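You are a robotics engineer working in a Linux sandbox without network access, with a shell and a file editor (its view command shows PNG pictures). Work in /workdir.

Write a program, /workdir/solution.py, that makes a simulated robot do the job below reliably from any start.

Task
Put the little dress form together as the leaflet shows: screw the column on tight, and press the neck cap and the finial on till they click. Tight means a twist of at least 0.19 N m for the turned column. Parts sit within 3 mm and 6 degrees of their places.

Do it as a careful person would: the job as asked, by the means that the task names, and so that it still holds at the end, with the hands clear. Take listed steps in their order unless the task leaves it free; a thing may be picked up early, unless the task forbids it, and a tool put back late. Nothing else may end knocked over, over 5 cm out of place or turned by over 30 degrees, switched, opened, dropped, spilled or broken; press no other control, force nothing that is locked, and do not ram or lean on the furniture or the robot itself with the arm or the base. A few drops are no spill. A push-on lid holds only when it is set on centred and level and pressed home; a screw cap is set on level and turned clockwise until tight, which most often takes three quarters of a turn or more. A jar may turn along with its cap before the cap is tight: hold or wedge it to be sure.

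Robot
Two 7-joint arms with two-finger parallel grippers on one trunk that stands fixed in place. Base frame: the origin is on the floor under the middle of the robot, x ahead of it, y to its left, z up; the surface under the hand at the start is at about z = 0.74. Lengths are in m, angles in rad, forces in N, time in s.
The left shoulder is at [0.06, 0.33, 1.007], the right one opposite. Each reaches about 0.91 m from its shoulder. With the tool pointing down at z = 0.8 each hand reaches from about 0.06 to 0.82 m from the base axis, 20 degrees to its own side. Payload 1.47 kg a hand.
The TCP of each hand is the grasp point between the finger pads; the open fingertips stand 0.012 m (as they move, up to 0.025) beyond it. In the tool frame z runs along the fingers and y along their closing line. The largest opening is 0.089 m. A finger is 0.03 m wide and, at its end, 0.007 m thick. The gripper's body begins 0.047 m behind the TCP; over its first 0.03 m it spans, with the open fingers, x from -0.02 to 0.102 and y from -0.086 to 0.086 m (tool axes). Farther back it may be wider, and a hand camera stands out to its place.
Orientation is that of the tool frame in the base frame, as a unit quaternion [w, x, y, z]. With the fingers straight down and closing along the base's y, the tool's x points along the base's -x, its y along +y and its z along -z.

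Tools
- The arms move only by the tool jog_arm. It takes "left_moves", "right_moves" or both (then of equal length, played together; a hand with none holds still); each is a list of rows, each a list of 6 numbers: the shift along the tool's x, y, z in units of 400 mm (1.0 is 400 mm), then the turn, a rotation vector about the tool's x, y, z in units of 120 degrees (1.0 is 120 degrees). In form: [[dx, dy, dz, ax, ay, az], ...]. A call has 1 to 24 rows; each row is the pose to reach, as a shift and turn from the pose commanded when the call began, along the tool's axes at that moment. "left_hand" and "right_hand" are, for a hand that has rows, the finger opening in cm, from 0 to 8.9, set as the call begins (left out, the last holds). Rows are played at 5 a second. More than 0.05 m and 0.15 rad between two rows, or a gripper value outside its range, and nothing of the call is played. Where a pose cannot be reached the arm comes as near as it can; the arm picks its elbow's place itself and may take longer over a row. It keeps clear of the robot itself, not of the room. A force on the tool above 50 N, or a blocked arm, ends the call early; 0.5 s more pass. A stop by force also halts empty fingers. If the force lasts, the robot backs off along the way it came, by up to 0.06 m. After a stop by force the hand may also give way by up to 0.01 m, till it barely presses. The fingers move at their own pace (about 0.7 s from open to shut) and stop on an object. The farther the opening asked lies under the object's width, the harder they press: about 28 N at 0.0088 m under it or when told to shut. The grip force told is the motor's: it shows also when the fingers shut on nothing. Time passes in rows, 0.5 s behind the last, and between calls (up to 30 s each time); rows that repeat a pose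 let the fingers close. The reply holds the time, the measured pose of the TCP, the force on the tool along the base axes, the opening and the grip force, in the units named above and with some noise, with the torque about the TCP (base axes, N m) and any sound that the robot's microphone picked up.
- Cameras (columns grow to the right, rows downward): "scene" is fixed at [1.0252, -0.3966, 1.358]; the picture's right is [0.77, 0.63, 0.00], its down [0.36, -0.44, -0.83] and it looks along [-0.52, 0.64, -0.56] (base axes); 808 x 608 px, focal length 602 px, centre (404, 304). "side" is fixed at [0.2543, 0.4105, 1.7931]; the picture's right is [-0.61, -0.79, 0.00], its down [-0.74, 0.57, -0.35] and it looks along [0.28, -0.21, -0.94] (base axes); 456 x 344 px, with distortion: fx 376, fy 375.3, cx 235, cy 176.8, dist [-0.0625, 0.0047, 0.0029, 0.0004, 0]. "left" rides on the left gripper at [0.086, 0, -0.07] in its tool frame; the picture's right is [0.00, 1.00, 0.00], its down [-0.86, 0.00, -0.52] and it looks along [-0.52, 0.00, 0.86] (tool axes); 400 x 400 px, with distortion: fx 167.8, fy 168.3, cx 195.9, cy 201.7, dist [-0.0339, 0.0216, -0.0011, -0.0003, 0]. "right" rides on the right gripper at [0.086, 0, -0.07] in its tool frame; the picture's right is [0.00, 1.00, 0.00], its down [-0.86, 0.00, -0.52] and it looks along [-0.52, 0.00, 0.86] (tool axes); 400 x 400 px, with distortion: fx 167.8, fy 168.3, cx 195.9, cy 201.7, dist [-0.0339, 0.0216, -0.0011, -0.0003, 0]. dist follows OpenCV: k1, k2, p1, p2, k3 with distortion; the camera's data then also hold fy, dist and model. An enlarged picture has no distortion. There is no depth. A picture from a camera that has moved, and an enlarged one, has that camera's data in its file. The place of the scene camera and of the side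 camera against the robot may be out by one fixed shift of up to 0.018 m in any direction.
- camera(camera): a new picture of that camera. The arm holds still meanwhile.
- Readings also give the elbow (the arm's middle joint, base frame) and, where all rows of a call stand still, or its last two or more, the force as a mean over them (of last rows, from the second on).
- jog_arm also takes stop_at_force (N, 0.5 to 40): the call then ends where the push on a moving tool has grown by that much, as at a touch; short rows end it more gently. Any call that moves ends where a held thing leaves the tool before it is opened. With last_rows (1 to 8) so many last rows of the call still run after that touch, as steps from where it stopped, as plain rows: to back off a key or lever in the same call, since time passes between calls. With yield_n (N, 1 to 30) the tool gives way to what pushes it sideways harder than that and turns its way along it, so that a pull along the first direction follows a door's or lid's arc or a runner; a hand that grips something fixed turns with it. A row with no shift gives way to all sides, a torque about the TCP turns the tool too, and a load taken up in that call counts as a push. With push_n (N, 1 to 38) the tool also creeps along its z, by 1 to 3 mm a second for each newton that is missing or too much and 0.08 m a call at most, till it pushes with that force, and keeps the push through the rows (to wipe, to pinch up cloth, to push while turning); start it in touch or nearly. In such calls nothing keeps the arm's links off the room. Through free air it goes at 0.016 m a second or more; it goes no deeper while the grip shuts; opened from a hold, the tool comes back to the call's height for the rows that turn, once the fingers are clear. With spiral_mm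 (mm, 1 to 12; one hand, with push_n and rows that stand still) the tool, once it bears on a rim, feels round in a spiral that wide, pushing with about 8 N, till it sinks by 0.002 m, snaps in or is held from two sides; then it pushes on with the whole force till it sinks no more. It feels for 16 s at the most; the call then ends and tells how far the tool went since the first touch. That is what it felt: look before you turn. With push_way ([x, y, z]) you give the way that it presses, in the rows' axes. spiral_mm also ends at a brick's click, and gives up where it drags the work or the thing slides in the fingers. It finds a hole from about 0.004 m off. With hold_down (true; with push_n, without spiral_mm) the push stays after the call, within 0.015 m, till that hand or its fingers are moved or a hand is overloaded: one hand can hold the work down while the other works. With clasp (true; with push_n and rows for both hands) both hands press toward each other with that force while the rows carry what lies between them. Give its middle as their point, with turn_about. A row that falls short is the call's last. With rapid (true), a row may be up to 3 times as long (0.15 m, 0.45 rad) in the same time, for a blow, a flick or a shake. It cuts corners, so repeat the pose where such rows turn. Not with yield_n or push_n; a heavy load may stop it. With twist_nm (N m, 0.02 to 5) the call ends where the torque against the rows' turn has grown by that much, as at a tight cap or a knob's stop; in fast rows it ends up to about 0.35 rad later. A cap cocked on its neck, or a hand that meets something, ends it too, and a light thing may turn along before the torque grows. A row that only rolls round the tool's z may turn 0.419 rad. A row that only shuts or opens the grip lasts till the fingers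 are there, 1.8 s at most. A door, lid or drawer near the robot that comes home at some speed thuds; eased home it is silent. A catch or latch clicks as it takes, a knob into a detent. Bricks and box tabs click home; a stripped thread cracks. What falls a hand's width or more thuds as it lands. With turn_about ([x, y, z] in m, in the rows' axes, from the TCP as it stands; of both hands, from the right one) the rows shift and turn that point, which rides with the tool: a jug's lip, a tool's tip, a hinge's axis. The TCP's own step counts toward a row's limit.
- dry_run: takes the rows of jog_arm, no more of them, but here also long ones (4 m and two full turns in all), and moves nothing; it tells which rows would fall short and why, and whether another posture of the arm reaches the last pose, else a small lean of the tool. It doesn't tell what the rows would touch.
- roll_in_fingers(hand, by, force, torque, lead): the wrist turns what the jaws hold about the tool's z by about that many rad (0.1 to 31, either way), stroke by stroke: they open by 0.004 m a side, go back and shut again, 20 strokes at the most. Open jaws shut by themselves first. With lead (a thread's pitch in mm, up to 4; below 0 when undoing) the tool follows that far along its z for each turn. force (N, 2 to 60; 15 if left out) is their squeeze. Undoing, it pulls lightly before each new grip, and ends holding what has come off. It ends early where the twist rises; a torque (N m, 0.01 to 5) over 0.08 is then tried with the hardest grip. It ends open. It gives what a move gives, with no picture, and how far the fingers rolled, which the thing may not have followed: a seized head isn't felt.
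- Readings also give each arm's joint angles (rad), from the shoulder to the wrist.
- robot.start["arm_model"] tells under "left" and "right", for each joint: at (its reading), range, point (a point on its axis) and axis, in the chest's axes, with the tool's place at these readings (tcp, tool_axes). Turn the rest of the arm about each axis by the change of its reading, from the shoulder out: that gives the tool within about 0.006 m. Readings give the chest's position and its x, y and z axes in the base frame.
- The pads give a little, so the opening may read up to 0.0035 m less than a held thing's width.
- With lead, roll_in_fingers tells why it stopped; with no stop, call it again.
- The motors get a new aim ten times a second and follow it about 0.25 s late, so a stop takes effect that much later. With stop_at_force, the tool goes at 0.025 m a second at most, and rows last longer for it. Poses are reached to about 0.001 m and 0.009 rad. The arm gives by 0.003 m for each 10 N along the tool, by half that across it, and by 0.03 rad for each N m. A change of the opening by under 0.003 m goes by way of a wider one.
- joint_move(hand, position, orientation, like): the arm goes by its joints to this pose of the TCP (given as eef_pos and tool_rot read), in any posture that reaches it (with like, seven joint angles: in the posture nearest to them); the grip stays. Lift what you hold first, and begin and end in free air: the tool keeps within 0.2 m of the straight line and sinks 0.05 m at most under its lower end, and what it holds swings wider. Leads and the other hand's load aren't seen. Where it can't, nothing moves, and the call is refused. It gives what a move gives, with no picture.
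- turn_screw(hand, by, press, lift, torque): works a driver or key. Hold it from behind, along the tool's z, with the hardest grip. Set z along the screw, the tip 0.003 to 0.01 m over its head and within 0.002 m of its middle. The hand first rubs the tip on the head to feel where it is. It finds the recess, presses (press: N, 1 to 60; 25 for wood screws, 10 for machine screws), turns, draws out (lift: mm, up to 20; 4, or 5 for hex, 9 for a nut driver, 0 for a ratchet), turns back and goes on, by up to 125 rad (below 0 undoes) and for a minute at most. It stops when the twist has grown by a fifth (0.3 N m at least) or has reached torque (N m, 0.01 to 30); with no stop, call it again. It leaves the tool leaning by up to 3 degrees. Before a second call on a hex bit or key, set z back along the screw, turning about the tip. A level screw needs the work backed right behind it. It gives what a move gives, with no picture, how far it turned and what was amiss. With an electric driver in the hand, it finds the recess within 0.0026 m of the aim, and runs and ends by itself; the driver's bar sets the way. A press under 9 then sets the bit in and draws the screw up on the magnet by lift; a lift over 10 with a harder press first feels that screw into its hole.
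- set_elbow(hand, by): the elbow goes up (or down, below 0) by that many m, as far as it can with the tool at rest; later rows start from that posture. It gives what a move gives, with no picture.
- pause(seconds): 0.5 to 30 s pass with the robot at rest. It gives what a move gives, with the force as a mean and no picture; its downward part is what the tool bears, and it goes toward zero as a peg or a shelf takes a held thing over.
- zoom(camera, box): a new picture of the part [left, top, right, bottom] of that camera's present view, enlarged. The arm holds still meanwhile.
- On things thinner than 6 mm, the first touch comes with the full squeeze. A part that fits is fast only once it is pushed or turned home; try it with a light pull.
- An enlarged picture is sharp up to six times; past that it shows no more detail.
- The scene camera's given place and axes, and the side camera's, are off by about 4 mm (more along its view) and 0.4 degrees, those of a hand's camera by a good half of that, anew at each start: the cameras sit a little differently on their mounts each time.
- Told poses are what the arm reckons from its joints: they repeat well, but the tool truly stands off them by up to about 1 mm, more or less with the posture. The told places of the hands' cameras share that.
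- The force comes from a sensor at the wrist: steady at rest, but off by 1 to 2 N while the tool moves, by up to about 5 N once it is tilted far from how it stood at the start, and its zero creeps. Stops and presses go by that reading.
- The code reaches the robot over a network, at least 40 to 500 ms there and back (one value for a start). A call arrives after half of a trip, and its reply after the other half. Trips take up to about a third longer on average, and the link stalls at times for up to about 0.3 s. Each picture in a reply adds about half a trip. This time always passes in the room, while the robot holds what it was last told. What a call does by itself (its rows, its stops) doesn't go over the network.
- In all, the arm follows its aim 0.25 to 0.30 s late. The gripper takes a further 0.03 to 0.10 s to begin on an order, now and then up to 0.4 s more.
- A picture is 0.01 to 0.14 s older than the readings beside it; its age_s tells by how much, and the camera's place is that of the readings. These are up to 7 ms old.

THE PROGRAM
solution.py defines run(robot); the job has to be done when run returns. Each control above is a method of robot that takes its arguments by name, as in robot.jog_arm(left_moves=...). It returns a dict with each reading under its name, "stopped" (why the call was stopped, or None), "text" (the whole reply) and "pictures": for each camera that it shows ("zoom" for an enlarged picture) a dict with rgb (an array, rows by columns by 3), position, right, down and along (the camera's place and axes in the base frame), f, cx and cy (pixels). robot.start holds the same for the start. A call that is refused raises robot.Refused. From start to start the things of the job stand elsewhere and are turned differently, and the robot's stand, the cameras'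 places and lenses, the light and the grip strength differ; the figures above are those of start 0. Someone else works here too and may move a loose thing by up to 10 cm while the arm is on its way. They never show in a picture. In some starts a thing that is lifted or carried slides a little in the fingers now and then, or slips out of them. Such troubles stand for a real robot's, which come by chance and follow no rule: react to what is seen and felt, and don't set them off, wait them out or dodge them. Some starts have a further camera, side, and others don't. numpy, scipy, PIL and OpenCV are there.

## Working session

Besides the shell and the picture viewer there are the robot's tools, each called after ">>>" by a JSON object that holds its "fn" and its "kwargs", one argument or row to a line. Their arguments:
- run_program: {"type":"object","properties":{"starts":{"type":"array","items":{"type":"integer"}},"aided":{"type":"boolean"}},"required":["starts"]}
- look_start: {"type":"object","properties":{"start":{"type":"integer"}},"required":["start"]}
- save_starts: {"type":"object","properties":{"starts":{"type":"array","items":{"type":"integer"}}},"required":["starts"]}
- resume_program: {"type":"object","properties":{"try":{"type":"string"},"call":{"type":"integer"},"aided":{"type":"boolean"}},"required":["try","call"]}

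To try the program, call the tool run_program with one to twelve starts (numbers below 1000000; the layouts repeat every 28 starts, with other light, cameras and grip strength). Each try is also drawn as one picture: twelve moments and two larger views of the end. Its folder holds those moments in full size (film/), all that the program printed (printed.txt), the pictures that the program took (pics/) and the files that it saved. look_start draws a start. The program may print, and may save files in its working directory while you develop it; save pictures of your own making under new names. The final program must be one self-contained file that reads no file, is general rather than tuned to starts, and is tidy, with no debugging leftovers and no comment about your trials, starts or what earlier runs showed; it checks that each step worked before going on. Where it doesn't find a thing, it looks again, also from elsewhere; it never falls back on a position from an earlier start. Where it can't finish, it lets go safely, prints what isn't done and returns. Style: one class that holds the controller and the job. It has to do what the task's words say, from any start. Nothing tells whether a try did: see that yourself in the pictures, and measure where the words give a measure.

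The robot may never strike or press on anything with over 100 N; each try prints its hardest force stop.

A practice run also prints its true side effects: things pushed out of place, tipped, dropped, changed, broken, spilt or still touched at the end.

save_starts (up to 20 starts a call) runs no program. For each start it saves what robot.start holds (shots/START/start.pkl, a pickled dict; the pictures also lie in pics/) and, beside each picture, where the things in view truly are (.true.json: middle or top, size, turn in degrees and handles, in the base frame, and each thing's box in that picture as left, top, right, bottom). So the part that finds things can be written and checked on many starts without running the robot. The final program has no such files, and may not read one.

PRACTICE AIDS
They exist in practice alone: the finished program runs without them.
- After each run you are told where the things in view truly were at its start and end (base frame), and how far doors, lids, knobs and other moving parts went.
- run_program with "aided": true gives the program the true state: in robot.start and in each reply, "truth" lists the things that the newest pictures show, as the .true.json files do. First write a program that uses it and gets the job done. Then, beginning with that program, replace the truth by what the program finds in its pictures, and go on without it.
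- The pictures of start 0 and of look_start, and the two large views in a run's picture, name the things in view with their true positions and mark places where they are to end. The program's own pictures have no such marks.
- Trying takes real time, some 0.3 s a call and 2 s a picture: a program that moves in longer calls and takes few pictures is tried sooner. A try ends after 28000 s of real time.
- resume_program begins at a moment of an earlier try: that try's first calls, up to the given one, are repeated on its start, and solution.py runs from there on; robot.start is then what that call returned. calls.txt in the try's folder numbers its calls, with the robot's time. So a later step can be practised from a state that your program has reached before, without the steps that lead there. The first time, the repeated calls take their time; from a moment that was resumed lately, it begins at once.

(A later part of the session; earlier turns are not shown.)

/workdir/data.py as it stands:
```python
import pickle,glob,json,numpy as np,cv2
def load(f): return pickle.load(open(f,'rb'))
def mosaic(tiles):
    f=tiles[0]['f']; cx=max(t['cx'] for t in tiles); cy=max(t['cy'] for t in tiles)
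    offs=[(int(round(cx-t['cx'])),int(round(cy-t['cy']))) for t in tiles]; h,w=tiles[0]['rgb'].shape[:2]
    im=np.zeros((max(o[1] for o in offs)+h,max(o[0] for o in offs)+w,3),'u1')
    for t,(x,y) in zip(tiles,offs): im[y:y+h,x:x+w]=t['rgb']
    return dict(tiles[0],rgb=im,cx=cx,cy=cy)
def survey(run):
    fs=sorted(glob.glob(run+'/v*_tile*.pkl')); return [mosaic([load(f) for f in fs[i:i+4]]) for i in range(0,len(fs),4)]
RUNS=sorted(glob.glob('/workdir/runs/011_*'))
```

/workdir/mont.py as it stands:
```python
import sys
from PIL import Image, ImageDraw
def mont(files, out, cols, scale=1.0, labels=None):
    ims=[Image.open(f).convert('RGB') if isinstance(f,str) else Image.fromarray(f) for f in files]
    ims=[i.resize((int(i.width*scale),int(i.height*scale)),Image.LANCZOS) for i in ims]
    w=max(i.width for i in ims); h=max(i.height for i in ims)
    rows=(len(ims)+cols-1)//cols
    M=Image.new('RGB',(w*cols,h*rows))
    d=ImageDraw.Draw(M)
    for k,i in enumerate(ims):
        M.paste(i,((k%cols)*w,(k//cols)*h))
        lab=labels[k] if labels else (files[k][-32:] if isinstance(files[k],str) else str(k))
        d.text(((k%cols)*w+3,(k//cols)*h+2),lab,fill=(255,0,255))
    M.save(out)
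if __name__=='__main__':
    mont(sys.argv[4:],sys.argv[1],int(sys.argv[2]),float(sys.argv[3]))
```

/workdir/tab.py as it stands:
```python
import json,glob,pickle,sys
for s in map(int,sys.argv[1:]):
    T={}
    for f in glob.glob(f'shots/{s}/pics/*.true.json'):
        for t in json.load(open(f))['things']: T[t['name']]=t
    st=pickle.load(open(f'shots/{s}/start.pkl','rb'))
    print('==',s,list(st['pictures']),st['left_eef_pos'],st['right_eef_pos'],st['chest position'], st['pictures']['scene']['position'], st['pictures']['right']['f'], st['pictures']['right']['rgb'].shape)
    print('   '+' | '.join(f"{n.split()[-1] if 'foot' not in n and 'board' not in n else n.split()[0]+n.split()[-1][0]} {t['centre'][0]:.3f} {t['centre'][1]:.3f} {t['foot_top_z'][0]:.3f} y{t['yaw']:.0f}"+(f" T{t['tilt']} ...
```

```bash
cd /workdir && cat src/e_seeing.py; cat off.py; cat lib.py
```

```text
    # ------------------------------------------------------------ what is where

    def known(self, *but):
        """The things whose places are known, other than the given ones and what a hand holds."""
        skip = [item.name for item in (*but, self.held) if item]
        return [item for item in (*self.parts, *self.boards, self.leaflet) if item.pose is not None and item.name not in skip]

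    def floor(self, points, margin=0.0):
        """The height of the mat or a board under each point."""
        height = np.full(len(points), TABLE)
        for board in self.boards:
            if board.pose is not None:
                local = apply(inverse(board.pose), points)
                height[(abs(local[:, :2]) < board.high[:2] + margin).all(1)] = TABLE + BOARD
        return height

    def on_table(self, point, margin=0.0):
        return bool(((point[:2] > self.table[0] + margin) & (point[:2] < self.table[1] - margin)).all())

    def settled(self, item, axes, spot):
        """The pose of a thing that rests in this attitude with its middle over a spot."""
        pose = frame(spot - axes @ item.centre, axes)
        points = apply(pose, item.points)
        under = self.floor(points) if item.ways is None and 0.2 < lean_of(pose) < 0.6 else self.floor(spot[None])
        return shifted(pose, Z * (under - points[:, 2]).max())

    def along_ray(self, item, axes, view, pixel):
        """The resting pose in this attitude whose middle shows at a pixel."""
        height = TABLE + item.centre[2]
        for _ in range(3):
            pose = self.settled(item, axes, on_level(view, pixel, height))
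            height = apply(pose, item.centre)[2]
        return shifted(pose, on_level(view, pixel, height) - apply(pose, item.centre))

    def guesses(self, item, view, pixel, radius):
        """The few resting poses that best cover a part's material near a pixel."""
        poses, step = [], 10 if item.radius > 0.05 else 20
        for rest in item.rests:
            level = abs(np.sin(rest)) < 0.01
            span = 1 if level and item.ways is None else 180 if level and item.stuff == 'wood' else 360
            poses += [self.along_ray(item, turn(Z * yaw) @ turn(X * rest), view, pixel) for yaw in np.arange(0, span, step) * DEG]
        found, kept = match(item, poses, view, self.known(item, *self.boards), radius), []
        for guess in found:
            twin = any(apart(item, guess.pose, other.pose) < (20 if lean_of(guess.pose) * lean_of(other.pose) < 1e-6 else 50) * DEG
                       for other in kept)
            if guess.overlap > max(0.4, 0.8 * found[0].overlap) and not twin:
                pixel = project(view, apply(guess.pose, item.centre))
                kept.append(Record(pose=self.along_ray(item, guess.pose[:3, :3], view, pixel), overlap=guess.overlap))
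        return sorted(kept, key=lambda guess: lean_of(guess.pose) > DEG)[:5]

    def judge(self, item, guess, views):
        """Fit a guess as resting squarely and, if that is clearly better, as leaning on something."""
        others, reach = self.known(item), max(2 * MM, item.radius / 12)
        best = fit(item, guess.pose, views, leeway((5, 5, 0.7), (0.2, 0.2, 10)), others, reach)
        loose = fit(item, best.pose, views, leeway((5, 5, 3), (8, 8, 10)), others, reach)
        best = loose if loose.score > best.score + 0.07 else best
        best.overlap = guess.overlap
        best.worth = best.merit * np.sqrt(guess.overlap * min(1, 0.3 + best.seen)) * (1 if lean_of(best.pose) < 0.1 else 0.88)
        return best

    def sightings(self, group, view):
        """What each patch of a view could be, among a group of parts of one material."""
        for pixel, count in blobs(view, group[0].stuff, self.known(*self.boards), self.table):
            spot = on_level(view, pixel, TABLE + 0.015)
            area = count * (length(spot - view.eye) / view.f) ** 2
            for item in group:
                sides = np.sort(item.high - item.low)
                if 0.2 * sides[0] * sides[1] < area < 5 * sides[1] * sides[2] + 0.004 * (item.stuff == 'wood'):
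                    radius = max(0.6 * item.radius, min(1.5 * np.sqrt(area) - item.radius, 0.06))
                    yield from ((item, self.judge(item, guess, [view])) for guess in self.guesses(item, view, pixel, radius))

    def cross_check(self, item, result, views):
        """The worth of a sighting over all the views that should show it; each may be a little off."""
        fits = [fit(item, result.pose, [view], leeway((3, 3, 1), 1), self.known(item), 5 * MM) for view in views]
        shares = [f.seen * in_picture(view, project(view, apply(f.pose, item.points))).mean() ** 2 for f, view in zip(fits, views)]
        merits = [f.merit / result.merit for f in fits]
        return result.worth * np.average([*merits, 0.8], weights=[*shares, 0.2])

    def detect(self, views, wanted):
        """Look for the wanted parts all over these views."""
        for item in wanted:
            item.pose = None
        for names in (('torso',), ('foot',), ('column', 'cap'), ('rosette', 'sleeve', 'finial')):
            group = [item for item in wanted if item.name.endswith(names)]
            found = [sighting for view in views if group for sighting in self.sightings(group, view)]
            found = [(self.cross_check(item, result, views), item, result.pose) for item, result in found if result.worth > 0.25]
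            self.found = getattr(self, 'found', []) + found
            for worth, item, pose in sorted(found, key=lambda f: -f[0]):
                taken = any(outside(other, apply(inverse(other.pose) @ pose, item.centre[None]))[0] < 6 * MM
                            for other in self.parts if other.pose is not None and other is not self.held)
                if item.pose is None and not taken and worth > 0.25:
                    item.pose, item.worth = pose, worth

    def find_fixtures(self, views):
        """Find the table's edges, the boards, the leaflet and the pole in its holder."""
        self.mat = mat_map(views)
        cells = CELLS[cv2.morphologyEx(np.uint8(self.mat > 0.6), cv2.MORPH_OPEN, np.ones((9, 9))) > 0]
        self.table = np.percentile(cells[:, :2], (0.2, 99.8), axis=0)
        patch = find_patch(self.mat, np.array([-0.21, -0.096]), np.array([0.21, -0.06]), np.arange(-150, -30, 2) * DEG, True)
        self.leaflet.pose = patch.pose if patch.score > 0.4 else None
        pole = self.parts[4]
        for board, quarters in zip(self.boards, ((0, 1, 2, 3), (0, 2))):
            patch = find_patch(self.mat, board.low[:2], board.high[:2], np.arange(0, 360 / len(quarters), 3) * DEG)
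            board.pose, found = None, []
            for view, quarter in product(views if patch.score > 0.4 else (), quarters):
                result = fit(board, patch.pose @ frame(axes=turn(Z * quarter * np.pi / 2)), [view],
                             leeway((6, 6, 0.5), (0.05, 0.05, 3)), self.known(), 7 * MM)
                result.worth = result.score * result.seen * in_picture(view, project(view, apply(result.pose, board.points))).mean()
                if len(quarters) == 4:
                    result.pole = fit(pole, result.pose @ frame((*np.multiply(HOLDER, MM), BOARD)), [view],
                                      leeway((1.5, 1.5, 0.5), 0.5), [posed(board, result.pose)], 2 * MM)
                    result.worth *= result.pole.score
                found.append(result)
            if found:
                best = max(found, key=lambda f: f.worth)
                board.pose, board.worth = best.pose, sorted((round(float(f.worth), 2), round(heading(f.pose[:3, 0]) / DEG)) for f in found)[::-1][:5]
                if len(quarters) == 4:
                    pole.pose, pole.worth = best.pole.pose, best.pole.score
from dv import *
import time
exec('class S:\n'+open('/workdir/src/e_seeing.py').read())
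def fresh():
    s=S(); s.parts=make_parts(); s.boards=make_boards(); s.leaflet=make_leaflet(); s.held=None; return s
def sviews(r):
    fs=sorted(glob.glob(r+'/v*_tile*.pkl')); V=[]; mats={}; CAM=pickle.load(open('/workdir/tmp/cams.pkl','rb'))
    for i in range(0,len(fs),4):
        m=stitch([load(f) for f in fs[i:i+4]]); h=m['cam']; mats.setdefault(h,mat_tint(m['rgb'])); v=make_view(m,mats[h]); v.tool=tool(m['st'],h)
        v.hand=[posed(make_fingers(0.089),v.tool)]; correct(v,CAM[r,h]*[1,1,1,0,0,0]); V.append(v)
    return V
def err(it,t):
    if it.pose is None: return 'NONE'
    d=length(apply(it.pose,it.centre)-t['centre'])*1000; dt=tilt(it.pose)-t['tilt']
    y=np.degrees(wrap(2*(heading(it.pose[:3,0])-np.radians(t['yaw'])))/2) if getattr(it,'ways',1) is not None else 0
    return f"{d:.0f}"+(f" t{dt:.0f}" if abs(dt)>2 else '')+(f" y{y:.0f}" if abs(y)>2 else '')
if __name__=='__main__':
  for r in RUNS[int(sys.argv[1])::2]:
    T=json.load(open(r+'/truth.json')); t0=time.time(); V=sviews(r); s=fresh(); t1=time.time(); s.find_fixtures(V); t2=time.time(); s.detect(V,[p for p in s.parts if p.stuff!='steel'])
    print(r[-7:],'t %.1f %.1f %.1f'%(t1-t0,t2-t1,time.time()-t2),s.table.round(2).ravel(),'leaf',err(s.leaflet,T['leaflet']),[(err(b,T[b.name]),b.worth[0][0],b.worth[0][1],next((w for w,y in b.worth if abs(y-b.worth[0][1])>20),0)) for b in s.boards])
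    def rival(p): return max([w for w,i,f in s.found if i is p and (p.pose is None or length(apply(f,p.centre)-apply(p.pose,p.centre))>0.02 or apart(p,f,p.pose)>0.5)],default=0)
    print('    '+' | '.join(f"{tag(p)} {err(p,T[p.name])} {getattr(p,'worth',0):.2f}/{rival(p):.2f}" for p in s.parts))
import numpy as np, pickle, time, json
from scipy.spatial.transform import Rotation as Rot
SH={'left':np.array([.06,.33,1.007]),'right':np.array([.06,-.33,1.007])}
def rv(v): return Rot.from_rotvec(v).as_matrix()
def logr(R): return Rot.from_matrix(R).as_rotvec()
def wrap(a): return (a+np.pi)%(2*np.pi)-np.pi
def down(psi,tilt=0.):
    c,s=np.cos(psi),np.sin(psi)
    R=np.array([[c,s,0],[s,-c,0],[0,0,-1.]])
    return R@rv([0,tilt,0])   # tilt>0: fingers lean toward the camera side
def split(R):
    z=R[:,2]; ax=np.cross([0,0,-1.],z); n=np.linalg.norm(ax)
    t=ax/n*np.arctan2(n,-z[2]) if n>1e-9 else np.zeros(3)
    x=(rv(-t)@R)[:,0]
    return np.arctan2(x[1],x[0]),t
def tip(w): return 0.012+0.055*np.cos(np.arcsin((w/2-0.00894)/0.055))-0.04204
class Dev:
    def __init__(s,robot):
        s.robot=robot; s.st={}; s.upd(robot.start); s.n=0; s.log=[]; s.base=robot.start
    def upd(s,r):
        for k,v in r.items():
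            if k not in('pictures','text'): s.st[k]=v
        return r
    def call(s,name,show=False,**k):
        t=time.time(); r=s.upd(getattr(s.robot,name)(**k)); s.n+=1
        if show or r.get('stopped'):
            h=k.get('hand') or next((a[:-6] for a in k if a.endswith('_moves')),getattr(s,'h',''))
            o={'left':'right_','right':'left_','':'zzz'}[h]
            L=[l.replace(h+'_','').replace(' ','') if l.startswith(h+'_') else l[:150] for l in r['text'].split('\n') if not any(x in l for x in('joint ang','elbow','chest','allow a turn','tool_rot')) and not l.startswith(o)]
            print(f'#{s.n}',name,h,{a:b for a,b in k.items() if 'moves' not in a},'|',' '.join(L))
        return r
    def pose(s,h):
        q=s.st[h+'_tool_rot']; return np.array(s.st[h+'_eef_pos']),Rot.from_quat([q[1],q[2],q[3],q[0]]).as_matrix()
    def az(s,h,p): d=p-SH[h]; return np.arctan2(d[1],d[0])
    def rel(s,h):
        p,R=s.pose(h); psi,_=split(R); r=wrap(psi-s.az(h,p))
        q7=s.st[h+'_joint angles'][6]*(-1 if h=='right' else 1)
        return r+2*np.pi*np.round((q7-r)/(2*np.pi))
    def path(s,h,way,step=0.045):
        p0,R0=s.pose(h); psi0=s.az(h,p0)+s.rel(h); t0=split(R0)[1]; out=[]
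        for p,R in way:
            p=np.array(p,float); psi,t=split(R); psi=s.az(h,p)+wrap(psi-s.az(h,p))
            if abs(wrap(psi-psi0))<0.3: psi=psi0+wrap(psi-psi0)
            n=int(np.ceil(max(np.linalg.norm(p-p0)/step,(abs(psi-psi0)+np.linalg.norm(t-t0))/0.14,1e-6)))
            for i in range(1,n+1):
                a=i/n; out.append((p0+(p-p0)*a,rv(t0+(t-t0)*a)@down(psi0+(psi-psi0)*a)))
            p0,psi0,t0=p,psi,t
        return out
    def play(s,h,poses,w=None,show=False,**k):
        for i in range(0,len(poses),20):
            p0,R0=s.pose(h)
            ch=poses[i:i+20]
            rows=[list(map(float,np.r_[R0.T@(p-p0)/0.4,logr(R0.T@R)/(2*np.pi/3)])) for p,R in ch]
            a={h+'_moves':rows}
            if w is not None and i==0: a[h+'_hand']=w*100
            r=s.call('jog_arm',show=show,**a,**k)
            if r['stopped']: break
        return r
    def go(s,h,*way,w=None,step=0.045,**k):
        return s.play(h,s.path(h,way,step),w=w,**k)
    def travel(s,h,p,R,z=0.99,w=None):
        p0,R0=s.pose(h); p=np.array(p,float); z=max(z,p[2])
        way=[]
        if p0[2]<z-0.002: way.append((np.r_[p0[:2],z],R0))
        way.append((np.r_[p[:2],z],R))
        if p[2]<z-0.002: way.append((p,R))
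        return s.go(h,*way,w=w)
    def fine(s,h,p,R):
        for _ in range(2):
            r=s.go(h,(p,R))
            if np.linalg.norm(s.pose(h)[0]-p)<0.0003: break
        return r
    def grip(s,h,w,show=True):
        return s.call('jog_arm',show=show,**{h+'_moves':[[0]*6],h+'_hand':w*100})
    def keep(s,tag,cam,pic):
        d=dict(pic); d['tag']=tag; d['cam']=cam; d['call']=s.n
        d['st']={k:v for k,v in s.st.items() if k.startswith(('left_','right_','truth')) or k=='t'}
        s.log.append(d); pickle.dump(d,open(f'v{s.n:03d}_{tag}.pkl','wb')); return d
    def cam(s,c,tag='c'):
        d=s.keep(tag,c,s.call('camera',camera=c)['pictures'][c]); return d
    def campose(s,c):
        P=s.base['pictures'][c]
        A=np.c_[P['right'],P['down'],P['along']]
        if c in SH:
            st=s.base; q=st[c+'_tool_rot']; R0=Rot.from_quat([q[1],q[2],q[3],q[0]]).as_matrix(); p0=np.array(st[c+'_eef_pos'])
            p,R=s.pose(c); return p+R@R0.T@(P['position']-p0),R@R0.T@A,P
        return np.array(P['position']),A,P
    def zoom(s,c,X,rad,tag='z'):
        o,A,P=s.campose(c); v=A.T@(np.array(X)-o); u=v[:2]/v[2]; r2=u@u
        k=P.get('dist',[0,0]); px=u*(1+k[0]*r2+k[1]*r2*r2)*P['f']+[P['cx'],P['cy']]
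        H,W=P['rgb'].shape[:2]; hw=min(max(rad*P['f']/v[2],H/12),H/2-1); px=np.clip(px,hw,[W-hw,H-hw])
        box=[int(round(a)) for a in (px[0]-hw,px[1]-hw,px[0]+hw,px[1]+hw)]
        return s.keep(tag,c,s.call('zoom',camera=c,box=box)['pictures']['zoom'])
    def setbase(s):
        if not s.robot.start.get('pictures'): pass
    def truth(s,name):
        return next(t for t in s.T if t['name']==name)
```

```bash
cd /workdir && cat dv.py; cat solution.py; cat exp1.py; python tab.py 0 1 2 3 4 5 6 7 8 9 10 11 12 13; python - <<'E'
import pickle,json
s=pickle.load(open('shots/0/start.pkl','rb'))
print({k:(v if k not in('pictures','text','arm_model') else '...') for k,v in s.items()}.keys())
print(json.dumps(s['arm_model'])[:2200])
print({k:v for k,v in s['pictures']['left'].items() if k!='rgb'})
E
```

```text
import sys,glob; sys.path.insert(0,'/workdir')
from data import *
from mont import mont
for f in sorted(glob.glob('/workdir/src/[ab]_*.py')): exec(compile(open(f).read(),f,'exec'))
def tpose(t,th):
    R=turn(Z*np.radians(t['yaw']))
    if 'torso' in t['name'] and 'board' not in t['name']:
        return frame(np.array(t['centre'])-R@th.centre,R)
    c=np.array(t['centre']); return frame([c[0],c[1],t['foot_top_z'][0]],R)
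def hull_mask(pic,th,pose,erode=0):
    A=np.c_[pic['right'],pic['down'],pic['along']]; m=np.zeros(pic['rgb'].shape[:2],'u1')
    for p in th.pieces:
        c=(apply(pose,p.points)-pic['position'])@A
        if c[:,2].min()<0.02: continue
        px=c[:,:2]/c[:,2:]*pic['f']+[pic['cx'],pic['cy']]
        cv2.fillConvexPoly(m,cv2.convexHull(np.round(px*16).astype('i4')),1,shift=4)
    if erode>0: m=cv2.erode(m,np.ones((2*erode+1,)*2,'u1'))
    if erode<0: m=cv2.dilate(m,np.ones((-2*erode+1,)*2,'u1'))
    return m>0
def overlay(view,items,others=(),scale=2,crop=None):
    im=cv2.resize(view.rgb,None,fx=scale,fy=scale,interpolation=cv2.INTER_CUBIC).copy(); allp=[]
    for it in items:
        e=edges_of(it,view,others)
        if e is None: continue
        px=project(view,e.spots); allp.append(px)
        pl,w,pixel=find_edges(view,e,0.001); s=(w*np.exp(-0.5*(pl/(1.5*np.hypot(0.00025,0.6*pixel)))**2)).max(1)
        for p,k,q in zip(px,e.stuff,s):
            cv2.circle(im,tuple(np.round(((p+0.5)*scale-0.5)*16).astype(int)),12,(0,0,255) if q>0.3 else (255,0,0),-1,cv2.LINE_AA,4)
    if crop and allp:
        a=np.vstack(allp); c=(a.min(0)+a.max(0))/2*scale; r=(np.ptp(a,axis=0).max()/2*1.15+5)*scale
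        M=np.array([[crop/2/r,0,crop/2-c[0]*crop/2/r],[0,crop/2/r,crop/2-c[1]*crop/2/r]]); im=cv2.warpAffine(im,M,(crop,crop),flags=cv2.INTER_LINEAR)
    elif crop: im=cv2.resize(im,(crop,crop))
    return im
def tag(th): return th.name.split()[0][:3]+th.name.split()[1][:3]
def tool(st,h):
    q=st[h+'_tool_rot']; return frame(st[h+'_eef_pos'],Rotation.from_quat([q[1],q[2],q[3],q[0]]).as_matrix())
_m={}
def matof(r,h):
    if (r,h) not in _m:
        f=r+'/start.pkl'
        if not glob.glob(f): f='/workdir/runs/006_start11/start.pkl'
        _m[r,h]=mat_tint(load(f)['pictures'][h]['rgb'])
    return _m[r,h]
def getview(f):
    d=load(f); r=f.rsplit('/',1)[0]; v=make_view(d,matof(r,d['cam'])); v.d=d; h=d['cam']
    if h in('left','right'): v.tool=tool(d['st'],h); v.w=d['st'][h+'_grip_width']; v.hand=[posed(make_fingers(v.w),v.tool)]
    return v
def tilt(T): return np.degrees(np.arccos(np.clip(T[2,2],-1,1)))
def residuals(th,pose,v,others=(),reach=0.0012):
    e=edges_of(posed(th,pose),v,others)
    if e is None: return None
    pl,w,pixel=find_edges(v,e,reach); ww=w*np.exp(-0.5*(pl/reach)**2); b=np.arange(len(pl)),ww.argmax(1)
    loc=apply(inverse(pose),e.spots); out=e.out@pose[:3,:3]
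    return Record(loc=loc*1000,out=out,res=pl[b]*1000,w=ww[b],stuff=e.stuff)
def correct(v,c):
    """c: shift and turn in the tool frame"""
    R=v.tool[:3,:3]; v.eye=v.eye+R@c[:3]; v.axes=turn(R@c[3:])@v.axes; return v
def bestfit(th,p0,v,firm,others=(),flips=(0,),reach=0.005):
    rs=[fit(th,turned(p0,Z*k*np.pi,apply(p0,[0,0,0])),[v],firm,others,reach=reach) for k in flips]
    r=max(rs,key=lambda r:r.score); return fit(th,r.pose,[v],firm,others,reach=0.002)
import sys; sys.path.insert(0,'/workdir')
from exp1 import *
def run(robot):
    d=E(robot); d.K={}; d.merge(robot.start); pickle.dump(robot.start,open('start.pkl','wb'))
    for h in SH: d.park(h)
    d.see()
    for h,sg in (('left',1),('right',-1)):
        d.go(h,(np.array([0.55,0.22*sg,1.06]),down(0,0.7)))
        for w in (0.07,0.05,0.03,0.012):
            d.grip(h,w,show=False); d.call('jog_arm',**{h+'_moves':[[0]*6]}); p,R=d.pose(h); d.zoom(h,p+R@[0.008,0,0.012],w/2+0.02,'fing')
        d.grip(h,0.089,show=False)
        C=lambda n:np.array(d.K[n]['centre']); D=lambda a,b:np.linalg.norm((a-b)[:2])
        ok=[n for n in ('studded foot','cross foot','neck cap','turned column','brass rosette','brass sleeve') if n in d.K and d.K[n]['tilt']==0 and D(C(n),SH[h])<0.62 and C(n)[0]<0.62 and D(C(n),C('linen torso'))>0.19 and D(C(n),C('steel pole'))>0.16]
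        if ok:
            n=ok[0]; c=C(n); az=d.az(h,c); tg='cal_'+n.split()[0][:3]+n.split()[1][:3]; z=max(d.K[n]['foot_top_z'][1]+0.03,0.815)
            first=True
            for off,dz,psis in ((0,0,(-2.35,-0.78,0.78,2.35)),(0.086,0.03,(1.57,-1.57)),(0.0,0.2,(-1.57,1.57))):
                for psi in psis:
                    R=down(az+psi); p=np.r_[c[:2],z+dz]-off*R[:,0]
                    if off and (D(p,C('linen torso'))<0.14 or D(p,SH[h])>0.68): continue
                    if first: d.travel(h,p,R,z=1.0); first=False
                    else: d.go(h,(p,R))
                    d.zoom(h,c,min(max(d.K[n]['size'])*0.6+0.01,0.085),tg)
        p,R=d.pose(h); d.go(h,(np.r_[p[:2],1.05],R)); d.park(h)
    json.dump(d.K,open('truth.json','w'))
import sys; sys.path.insert(0,'/workdir')
from lib import *
Z=0.74
# name: (grip width, fingertip height above the part's bottom, height, seat z, mouth z)
PART={'studded foot':(0.018,0.008,0.042,0,0),'cross foot':(0.018,0.008,0.023,0,0.030),'brass rosette':(0.032,0.002,0.009,0.0225,0.042),
'turned column':(0.026,0.026,0.052,0.0315,0.042),'steel pole':(0.010,0.067,0.092,0.05,0.084),'brass sleeve':(0.018,0.004,0.022,0.084,0.16),
'linen torso':(0.022,0.139,0.15,0.1055,0.155),'neck cap':(0.028,0.0095,0.021,0.2465,0.2555),'brass finial':(0.018,0.014,0.030,0.2595,0.2675)}
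class E(Dev):
    def hz(s,h,p):
        d=np.linalg.norm((p-SH[h])[:2]); return min(1.10,0.76+np.sqrt(0.635**2-(d-0.076)**2))
    def see(s):
        r=s.call('camera',camera='scene'); s.merge(r)
    def merge(s,r):
        for t in r.get('truth',[]): s.K[t['name']]=t
    def tr(s,*names):
        s.see()
        for n in names: print('   truth',n,s.K[n]['centre'],s.K[n]['foot_top_z'],s.K[n]['yaw'],s.K[n]['tilt'])
    def park(s,h):
        sg=1 if h=='left' else -1; p=np.array([0.33,0.40*sg,1.10])
        s.travel(h,p,down(s.az(h,p)),z=1.10)
    def pick(s,n,h=None):
        t=s.K[n]; c=np.array(t['centre']); W,g,H,_,_=PART[n]
        h=h or min(SH,key=lambda h:np.linalg.norm((c-SH[h])[:2]))
        o='left' if h=='right' else 'right'
        if abs(s.pose(o)[0][1])<0.38 or s.pose(o)[0][0]>0.4: s.park(o)
        az=s.az(h,c); psi=az+(1.57 if c[0]>0.66 and h=='left' else 0); off=0
        if 'foot' in n or 'torso' in n:
            psi=az+wrap(2*(np.radians(t['yaw'])-az))/2
            if 'foot' in n: off=0.028
        z0=t['foot_top_z'][0]; R=down(psi); p=np.r_[c[:2],z0+g+tip(W)]-off*R[:,0]
        tag=n.split()[0][:3]+n.split()[1][:3]
        s.travel(h,p+[0,0,0.06],R,z=s.hz(h,p),w=W+0.02); s.fine(h,p+[0,0,0.06],R)
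        s.zoom(h,c,max(t['size'])*0.6+0.005,tag+'_pre')
        s.go(h,(p+[0,0,0.01],R)); s.fine(h,p,R)
        s.zoom(h,c,max(t['size'])*0.6+0.005,tag+'_at')
        s.grip(h,0); 
        s.zoom(h,c,max(t['size'])*0.6+0.005,tag+'_shut')
        p,R=s.pose(h); s.held=(R.T@(np.r_[c[:2],z0]-p)); s.psi=psi; s.tag=tag; s.h=h; s.n_=n
        s.go(h,(p+[0,0,0.07],R),show=True)
        s.zoom(h,c+[0,0,0.07],max(t['size'])*0.6+0.005,tag+'_up')
        s.zoom('scene',c+[0,0,0.07],max(t['size'])*0.6+0.01,tag+'_sc')
        return h
    def over(s,z,psi=None):
        h=s.h; R=down(s.az(h,s.site) if psi is None else psi); p=np.r_[s.site[:2],Z+z]-R@s.held
        p0,R0=s.pose(h); a=p+[0,0,0.025]; m=p0+(a-p0)*0.5; m[2]=a[2]; s.go(h,(m,R),(a,R))
        if s.st[h+'_grip_width']<0.003: s.tr(s.n_); raise SystemExit
        r=0.03 if 'foot' not in s.n_ and 'torso' not in s.n_ else 0.07
        s.zoom(h,np.r_[s.site[:2],Z+z+0.012],r,s.tag+'_hov')
        s.fine(h,p,R)
        s.zoom(h,np.r_[s.site[:2],Z+z],r,s.tag+'_low'); s.zoom('scene',np.r_[s.site[:2],Z+z],r,s.tag+'_lowsc')
        return p,R
    def bottom(s):
        p,R=s.pose(s.h); b=p+R@s.held; print('   bottom at',np.round((b-np.r_[s.site[:2],Z])*1000,1)); return b[2]-Z
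    def lower(s,z,f=4):
        p,R=s.pose(s.h); b=(p+R@s.held)[2]-Z
        s.go(s.h,(p+[0,0,z-b],R),step=0.005,stop_at_force=f,show=True); return s.bottom()
    def still(s,n=3,**k):
        s.call('jog_arm',show=True,**{s.h+'_moves':[[0]*6]*n},**k); return s.bottom()
    def release(s):
        h=s.h; s.grip(h,PART[s.n_][0]+0.016,show=False); p,R=s.pose(h)
        s.go(h,(np.r_[p[:2],max(p[2]+0.08,0.95)],R))
        s.tr(s.n_,'studded foot')
        s.zoom('scene',s.K[s.n_]['centre'],0.05,s.tag+'_done')
        s.site=np.array(s.K['studded foot']['centre'])
    def put(s,n,psi=None):
        W,g,H,seat,mouth=PART[n]
        s.over(mouth+0.005,psi); b=s.lower(seat-0.002)
        if b>seat+0.004:
            b=s.still(push_n=8,spiral_mm=4)
            if b>seat+0.004: b=s.lower(seat-0.002)
def run(robot):
    d=E(robot); d.K={}; d.merge(robot.start); pickle.dump(robot.start,open('start.pkl','wb'))
    c=np.array(d.K['studded foot']['centre']); yaw=np.radians(d.K['studded foot']['yaw'])
    d.site=c
    if c[0]<0.5: d.site=np.array([0.52,-0.06,Z]); yaw=np.radians(45)
    h=d.pick('studded foot'); az=d.az(h,d.site); d.put('studded foot',az+wrap(2*(yaw-az))/2); d.release()
    yaw=np.radians(d.K['studded foot']['yaw'])
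    h=d.pick('cross foot'); az=d.az(h,d.site); d.put('cross foot',az+wrap(2*(yaw+np.pi/2-az))/2); d.release()
    h=d.pick('brass rosette'); d.put('brass rosette'); d.release()
    h=d.pick('turned column'); d.put('turned column')
    print('END',d.n)
== 0 ['scene', 'right', 'left', 'side'] [0.2125, 0.5804, 1.0877] [0.4624, -0.0213, 1.0293] [-0.0002, 0.0002, 1.007] [ 1.0252 -0.3966  1.358 ] 167.8 (400, 400, 3)
   studdedf 0.681 0.013 0.740 y43 | crossf 0.438 0.033 0.740 y-139 | rosette 0.650 0.372 0.737 y-21 T26 | pole 0.609 0.341 0.748 y-92 | sleeve 0.473 0.124 0.740 y74 | torso 0.596 -0.116 0.748 y106 | column 0.487 0.436 0.740 y79 | cap 0.717 -0.109 0.740 y-139 | finial 0.526 0.024 0.740 y125 | torsob 0.538 -0.186 0.740 y-106 | standb 0.544 0.277 0.740 y-92
== 1 ['scene', 'right', 'left', 'side'] [0.4227, 0.1879, 1.0684] [0.4222, -0.1896, 1.0389] [0.0001, -0.0002, 1.0071] [ 0.7358 -0.7205  1.4615] 167.8 (400, 400, 3)
   studdedf 0.452 -0.054 0.740 y25 | crossf 0.642 -0.062 0.740 y177 | rosette 0.565 0.023 0.740 y-131 | pole 0.654 0.347 0.748 y-96 | sleeve 0.568 0.120 0.740 y-89 | torso 0.684 0.011 0.740 y-76 | column 0.411 0.043 0.740 y62 | cap 0.567 -0.346 0.740 y-97 | finial 0.503 0.030 0.740 y28 | torsob 0.559 -0.213 0.740 y-91 | standb 0.586 0.288 0.740 y-96
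== 2 ['scene', 'right', 'left', 'side'] [0.3897, 0.0354, 1.0537] [0.3916, -0.3629, 1.0537] [-0.0001, -0.0, 1.0071] [ 0.7555 -0.5806  1.5936] 167.8 (400, 400, 3)
   studdedf 0.481 -0.235 0.740 y-100 | crossf 0.507 0.195 0.748 y-110 | rosette 0.609 -0.090 0.740 y-138 | pole 0.671 0.163 0.748 y-121 | sleeve 0.751 -0.022 0.740 y-35 | torso 0.742 -0.186 0.740 y-106 | column 0.497 -0.087 0.740 y-85 | cap 0.576 -0.276 0.748 y98 | finial 0.749 -0.372 0.740 y136 | torsob 0.606 -0.338 0.740 y-92 | standb 0.584 0.137 0.740 y-121
== 3 ['scene', 'right', 'left', 'side'] [0.4404, 0.1431, 1.0482] [0.4611, -0.2343, 1.0118] [0.0001, 0.0, 1.0069] [0.7967 0.5116 1.6983] 167.8 (400, 400, 3)
   studdedf 0.516 -0.068 0.740 y25 | crossf 0.570 0.042 0.740 y-164 | rosette 0.684 0.021 0.740 y-63 | pole 0.691 0.271 0.748 y-90 | sleeve 0.729 0.378 0.740 y-128 | torso 0.595 -0.424 0.740 y-117 | column 0.457 0.112 0.740 y57 | cap 0.589 -0.150 0.740 y119 | finial 0.526 -0.332 0.740 y99 | torsob 0.620 -0.255 0.740 y-90 | standb 0.628 0.206 0.740 y-90
== 4 ['scene', 'right', 'left', 'side'] [0.3818, 0.2609, 1.0924] [0.4547, -0.0855, 0.9975] [-0.0001, 0.0, 1.007] [ 0.5299 -0.6912  1.5558] 167.8 (400, 400, 3)
   studdedf 0.636 0.062 0.740 y68 | crossf 0.698 0.229 0.744 y86 T2 | rosette 0.629 0.374 0.737 y-51 T25 | pole 0.679 0.341 0.748 y-84 | sleeve 0.474 0.241 0.740 y88 | torso 0.622 -0.374 0.740 y116 | column 0.634 0.261 0.748 y-168 | cap 0.723 -0.217 0.740 y-40 | finial 0.641 -0.086 0.740 y-80 | torsob 0.620 -0.205 0.740 y-90 | standb 0.624 0.268 0.740 y-84
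== 5 ['scene', 'right', 'left', 'side'] [0.4041, 0.2254, 1.0591] [0.4785, -0.1345, 0.9897] [0.0001, -0.0001, 1.0071] [ 0.6312 -0.7661  1.7712] 167.8 (400, 400, 3)
   studdedf 0.801 0.021 0.740 y-176 | crossf 0.568 0.271 0.748 y-41 | rosette 0.501 0.063 0.740 y75 | pole 0.684 0.350 0.748 y-90 | sleeve 0.685 0.437 0.740 y72 | torso 0.625 0.067 0.740 y44 | column 0.466 0.313 0.740 y106 | cap 0.749 -0.184 0.740 y-88 | finial 0.529 -0.102 0.740 y172 | torsob 0.592 -0.188 0.740 y-84 | standb 0.622 0.284 0.740 y-90
== 6 ['scene', 'right', 'left', 'side'] [0.4398, 0.1445, 1.0087] [0.4182, -0.1979, 1.0846] [0.0, 0.0, 1.0069] [ 0.3468 -1.0587  1.633 ] 167.8 (400, 400, 3)
   studdedf 0.645 -0.113 0.740 y-88 | crossf 0.543 -0.075 0.740 y-172 | rosette 0.662 0.258 0.740 y165 | pole 0.660 0.177 0.748 y-91 | sleeve 0.590 -0.135 0.740 y75 | torso 0.517 -0.187 0.740 y108 | column 0.579 0.210 0.748 y-125 | cap 0.685 -0.448 0.740 y0 | finial 0.696 -0.166 0.740 y136 | standb 0.597 0.112 0.740 y-91 | torsob 0.595 -0.378 0.740 y-86
== 7 ['scene', 'right', 'left', 'side'] [0.4517, 0.2847, 1.0297] [0.3725, -0.1212, 1.0756] [-0.0, 0.0001, 1.007] [ 0.6312 -0.9359  2.1743] 167.8 (400, 400, 3)
   studdedf 0.734 0.031 0.740 y-9 | crossf 0.513 0.373 0.740 y38 | rosette 0.659 -0.049 0.740 y-63 | pole 0.674 0.333 0.748 y-88 | sleeve 0.459 0.150 0.740 y82 | torso 0.503 0.080 0.740 y-158 | column 0.598 0.252 0.748 y89 | cap 0.603 0.008 0.740 y-19 | finial 0.603 -0.166 0.748 y-39 | standb 0.615 0.265 0.740 y-88 | torsob 0.612 -0.190 0.740 y-101
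== 8 ['scene', 'right', 'left', 'side'] [0.4443, 0.1282, 1.013] [0.4017, -0.2295, 1.0597] [-0.0, 0.0001, 1.0071] [ 0.3645 -0.5793  1.5091] 167.8 (400, 400, 3)
   studdedf 0.562 -0.095 0.740 y137 | crossf 0.544 0.204 0.740 y73 T3 | rosette 0.695 0.299 0.740 y-171 | pole 0.722 0.231 0.748 y-90 | sleeve 0.669 -0.011 0.740 y42 | torso 0.500 -0.221 0.734 y-97 T87 | column 0.723 0.003 0.740 y-173 | cap 0.757 -0.289 0.740 y92 | finial 0.567 -0.300 0.740 y69 | standb 0.660 0.165 0.740 y-90 | torsob 0.670 -0.305 0.740 y-90
== 9 ['scene', 'right', 'left', 'side'] [0.4744, 0.1274, 1.0074] [0.4329, -0.1639, 1.0301] [-0.0001, -0.0001, 1.0071] [ 0.6826 -0.6109  1.4436] 167.8 (400, 400, 3)
   studdedf 0.569 -0.149 0.740 y10 | crossf 0.429 0.135 0.740 y58 T3 | rosette 0.500 0.013 0.740 y-104 | pole 0.622 0.231 0.748 y-90 | sleeve 0.633 0.017 0.740 y-50 | torso 0.698 -0.047 0.740 y4 | column 0.675 0.314 0.740 y155 | cap 0.610 -0.088 0.740 y-82 | finial 0.516 -0.257 0.748 y180 | standb 0.560 0.165 0.740 y-90 | torsob 0.531 -0.318 0.740 y-121 | leaflet 0.868 0.242 0.740 y-87
== 10 ['scene', 'right', 'left', 'side'] [0.4316, 0.1662, 1.0286] [0.4223, -0.1894, 1.0136] [-0.0001, 0.0, 1.0069] [ 0.8511 -0.5418  1.5795] 167.8 (400, 400, 3)
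   studdedf 0.519 -0.050 0.740 y-9 | crossf 0.723 -0.191 0.740 y-179 | rosette 0.466 -0.151 0.740 y88 | pole 0.595 0.223 0.748 y-62 | sleeve 0.754 0.116 0.740 y-4 | torso 0.657 -0.277 0.748 y-142 | column 0.452 0.064 0.737 y-61 T90 | cap 0.482 -0.224 0.740 y151 | finial 0.519 -0.291 0.740 y60 | standb 0.571 0.136 0.740 y-62 | torsob 0.621 -0.338 0.740 y-89
== 11 ['scene', 'right', 'left', 'side'] [0.3994, 0.2339, 1.0935] [0.4503, -0.1065, 1.0076] [-0.0001, -0.0, 1.0068] [ 0.3309 -0.7509  1.4971] 167.8 (400, 400, 3)
   studdedf 0.465 -0.085 0.740 y100 | crossf 0.595 0.044 0.740 y25 | rosette 0.432 0.303 0.740 y43 | pole 0.658 0.290 0.748 y-97 | sleeve 0.685 0.217 0.748 y-136 | torso 0.681 -0.378 0.740 y-54 | column 0.591 0.251 0.748 y-42 | cap 0.646 -0.049 0.740 y51 | finial 0.472 -0.366 0.740 y-134 | torsob 0.570 -0.255 0.740 y-90 | standb 0.589 0.231 0.740 y-97
== 12 ['scene', 'right', 'left', 'side'] [0.4061, 0.2224, 1.0737] [0.4267, -0.1798, 1.0205] [0.0001, -0.0001, 1.0071] [ 0.9807 -0.4559  1.6098] 167.8 (400, 400, 3)
   studdedf 0.636 -0.002 0.740 y-95 | crossf 0.813 0.016 0.740 y27 | rosette 0.696 0.364 0.740 y-70 | pole 0.711 0.283 0.748 y-88 | sleeve 0.510 -0.008 0.740 y-51 | torso 0.634 -0.350 0.748 y1 | column 0.691 -0.132 0.740 y95 | cap 0.720 -0.330 0.740 y-138 | finial 0.783 -0.174 0.740 y80 | torsob 0.649 -0.267 0.740 y-97 | standb 0.651 0.216 0.740 y-88
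== 13 ['scene', 'right', 'left', 'side'] [0.5567, 0.3407, 1.0067] [0.3801, -0.0962, 1.0856] [0.0002, 0.0, 1.0068] [ 0.8868 -0.4792  1.4624] 167.8 (400, 400, 3)
   studdedf 0.546 0.113 0.740 y-48 | crossf 0.700 0.417 0.740 y-89 | rosette 0.724 0.147 0.740 y142 | pole 0.633 0.387 0.748 y-90 | sleeve 0.663 0.054 0.740 y-73 | torso 0.661 -0.088 0.748 y92 | column 0.479 0.451 0.740 y-1 | cap 0.755 -0.080 0.740 y5 | finial 0.603 -0.148 0.748 y80 | standb 0.570 0.321 0.740 y-90 | leaflet 0.920 0.403 0.740 y-107 | torsob 0.626 -0.154 0.740 y-92
dict_keys(['stopped', 'text', 't', 'left_eef_pos', 'left_tool_rot', 'left_wrist_force', 'left_wrist_torque', 'left_grip_width', 'left_finger_force', 'left_joint angles', 'left_elbow', 'right_eef_pos', 'right_tool_rot', 'right_wrist_force', 'right_wrist_torque', 'right_grip_width', 'right_finger_force', 'right_joint angles', 'right_elbow', 'chest position', 'chest axes', 'pictures', 'arm_model'])
{"left": {"at": [-1.8223, -0.75992, 0.50911, 2.23053, 0.34331, 1.60378, 1.71548], "range": [[-3.05433, 3.05433], [-2.02458, 2.05949], [-3.05433, 3.05433], [-0.05236, 3.15905], [-3.05433, 3.05433], [-1.65806, 3.10669], [-3.05433, 3.05433]], "point": [[0.06, 0.33, 0.0], [0.06, 0.33, 0.0], [0.1102, 0.1345, 0.2124], [0.1267, 0.1731, 0.244], [0.2014, 0.5059, 0.3275], [0.2014, 0.5059, 0.3275], [0.2123, 0.5809, 0.2304]], "axis": [[0.0, 0.0, -1.0], [-0.9686, -0.2488, 0.0], [-0.1714, 0.6672, -0.7249], [-0.9336, 0.125, 0.3358], [-0.1436, -0.9892, -0.0309], [-0.9896, 0.1437, -0.0006], [-0.0003, 0.0022, 1.0]], "slides": [false, false, false, false, false, false, false], "tcp": [0.2124, 0.5805, 0.0806], "tool_axes": [[-1.0, -0.0004, -0.0003], [-0.0004, 1.0, -0.0022], [0.0003, -0.0022, -1.0]]}, "right": {"at": [0.54873, 0.09634, 0.11135, 1.74795, -0.01117, 1.29748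, -2.47889], "range": [[-3.05433, 3.05433], [-2.02458, 2.05949], [-3.05433, 3.05433], [-0.05236, 3.15905], [-3.05433, 3.05433], [-1.65806, 3.10669], [-3.05433, 3.05433]], "point": [[0.06, -0.33, 0.0], [0.06, -0.33, 0.0], [0.0841, -0.3153, 0.2916], [0.1253, -0.2832, 0.2866], [0.4024, -0.0681, 0.2689], [0.4024, -0.0681, 0.2689], [0.4623, -0.0214, 0.172]], "axis": [[0.0, 0.0, 1.0], [-0.5217, 0.8531, 0.0], [0.0821, 0.0502, 0.9954], [-0.6128, 0.7902, 0.0107], [0.7592, 0.5924, -0.2695], [-0.6152, 0.7884, -0.0001], [0.0004, 0.0002, -1.0]], "slides": [false, false, false, false, false, false, false], "tcp": [0.4624, -0.0213, 0.0222], "tool_axes": [[-1.0, 0.0001, -0.0004], [0.0001, 1.0, 0.0002], [0.0004, 0.0002, -1.0]]}}
{'position': array([0.1286, 0.5814, 1.1585]), 'right': array([-1.0e-04,  1.0e+00, -2.6e-03]), 'down': array([0.856 , 0.0014, 0.5171]), 'along': array([ 0.5171, -0.0022, -0.856 ]), 'f': 167.8, 'cx': 195.9, 'cy': 201.7, 'fy': 168.3, 'dist': array([-0.0339,  0.0216, -0.0011, -0.0003,  0.    ]), 'model': 'radial', 'age_s': 0.119}
```

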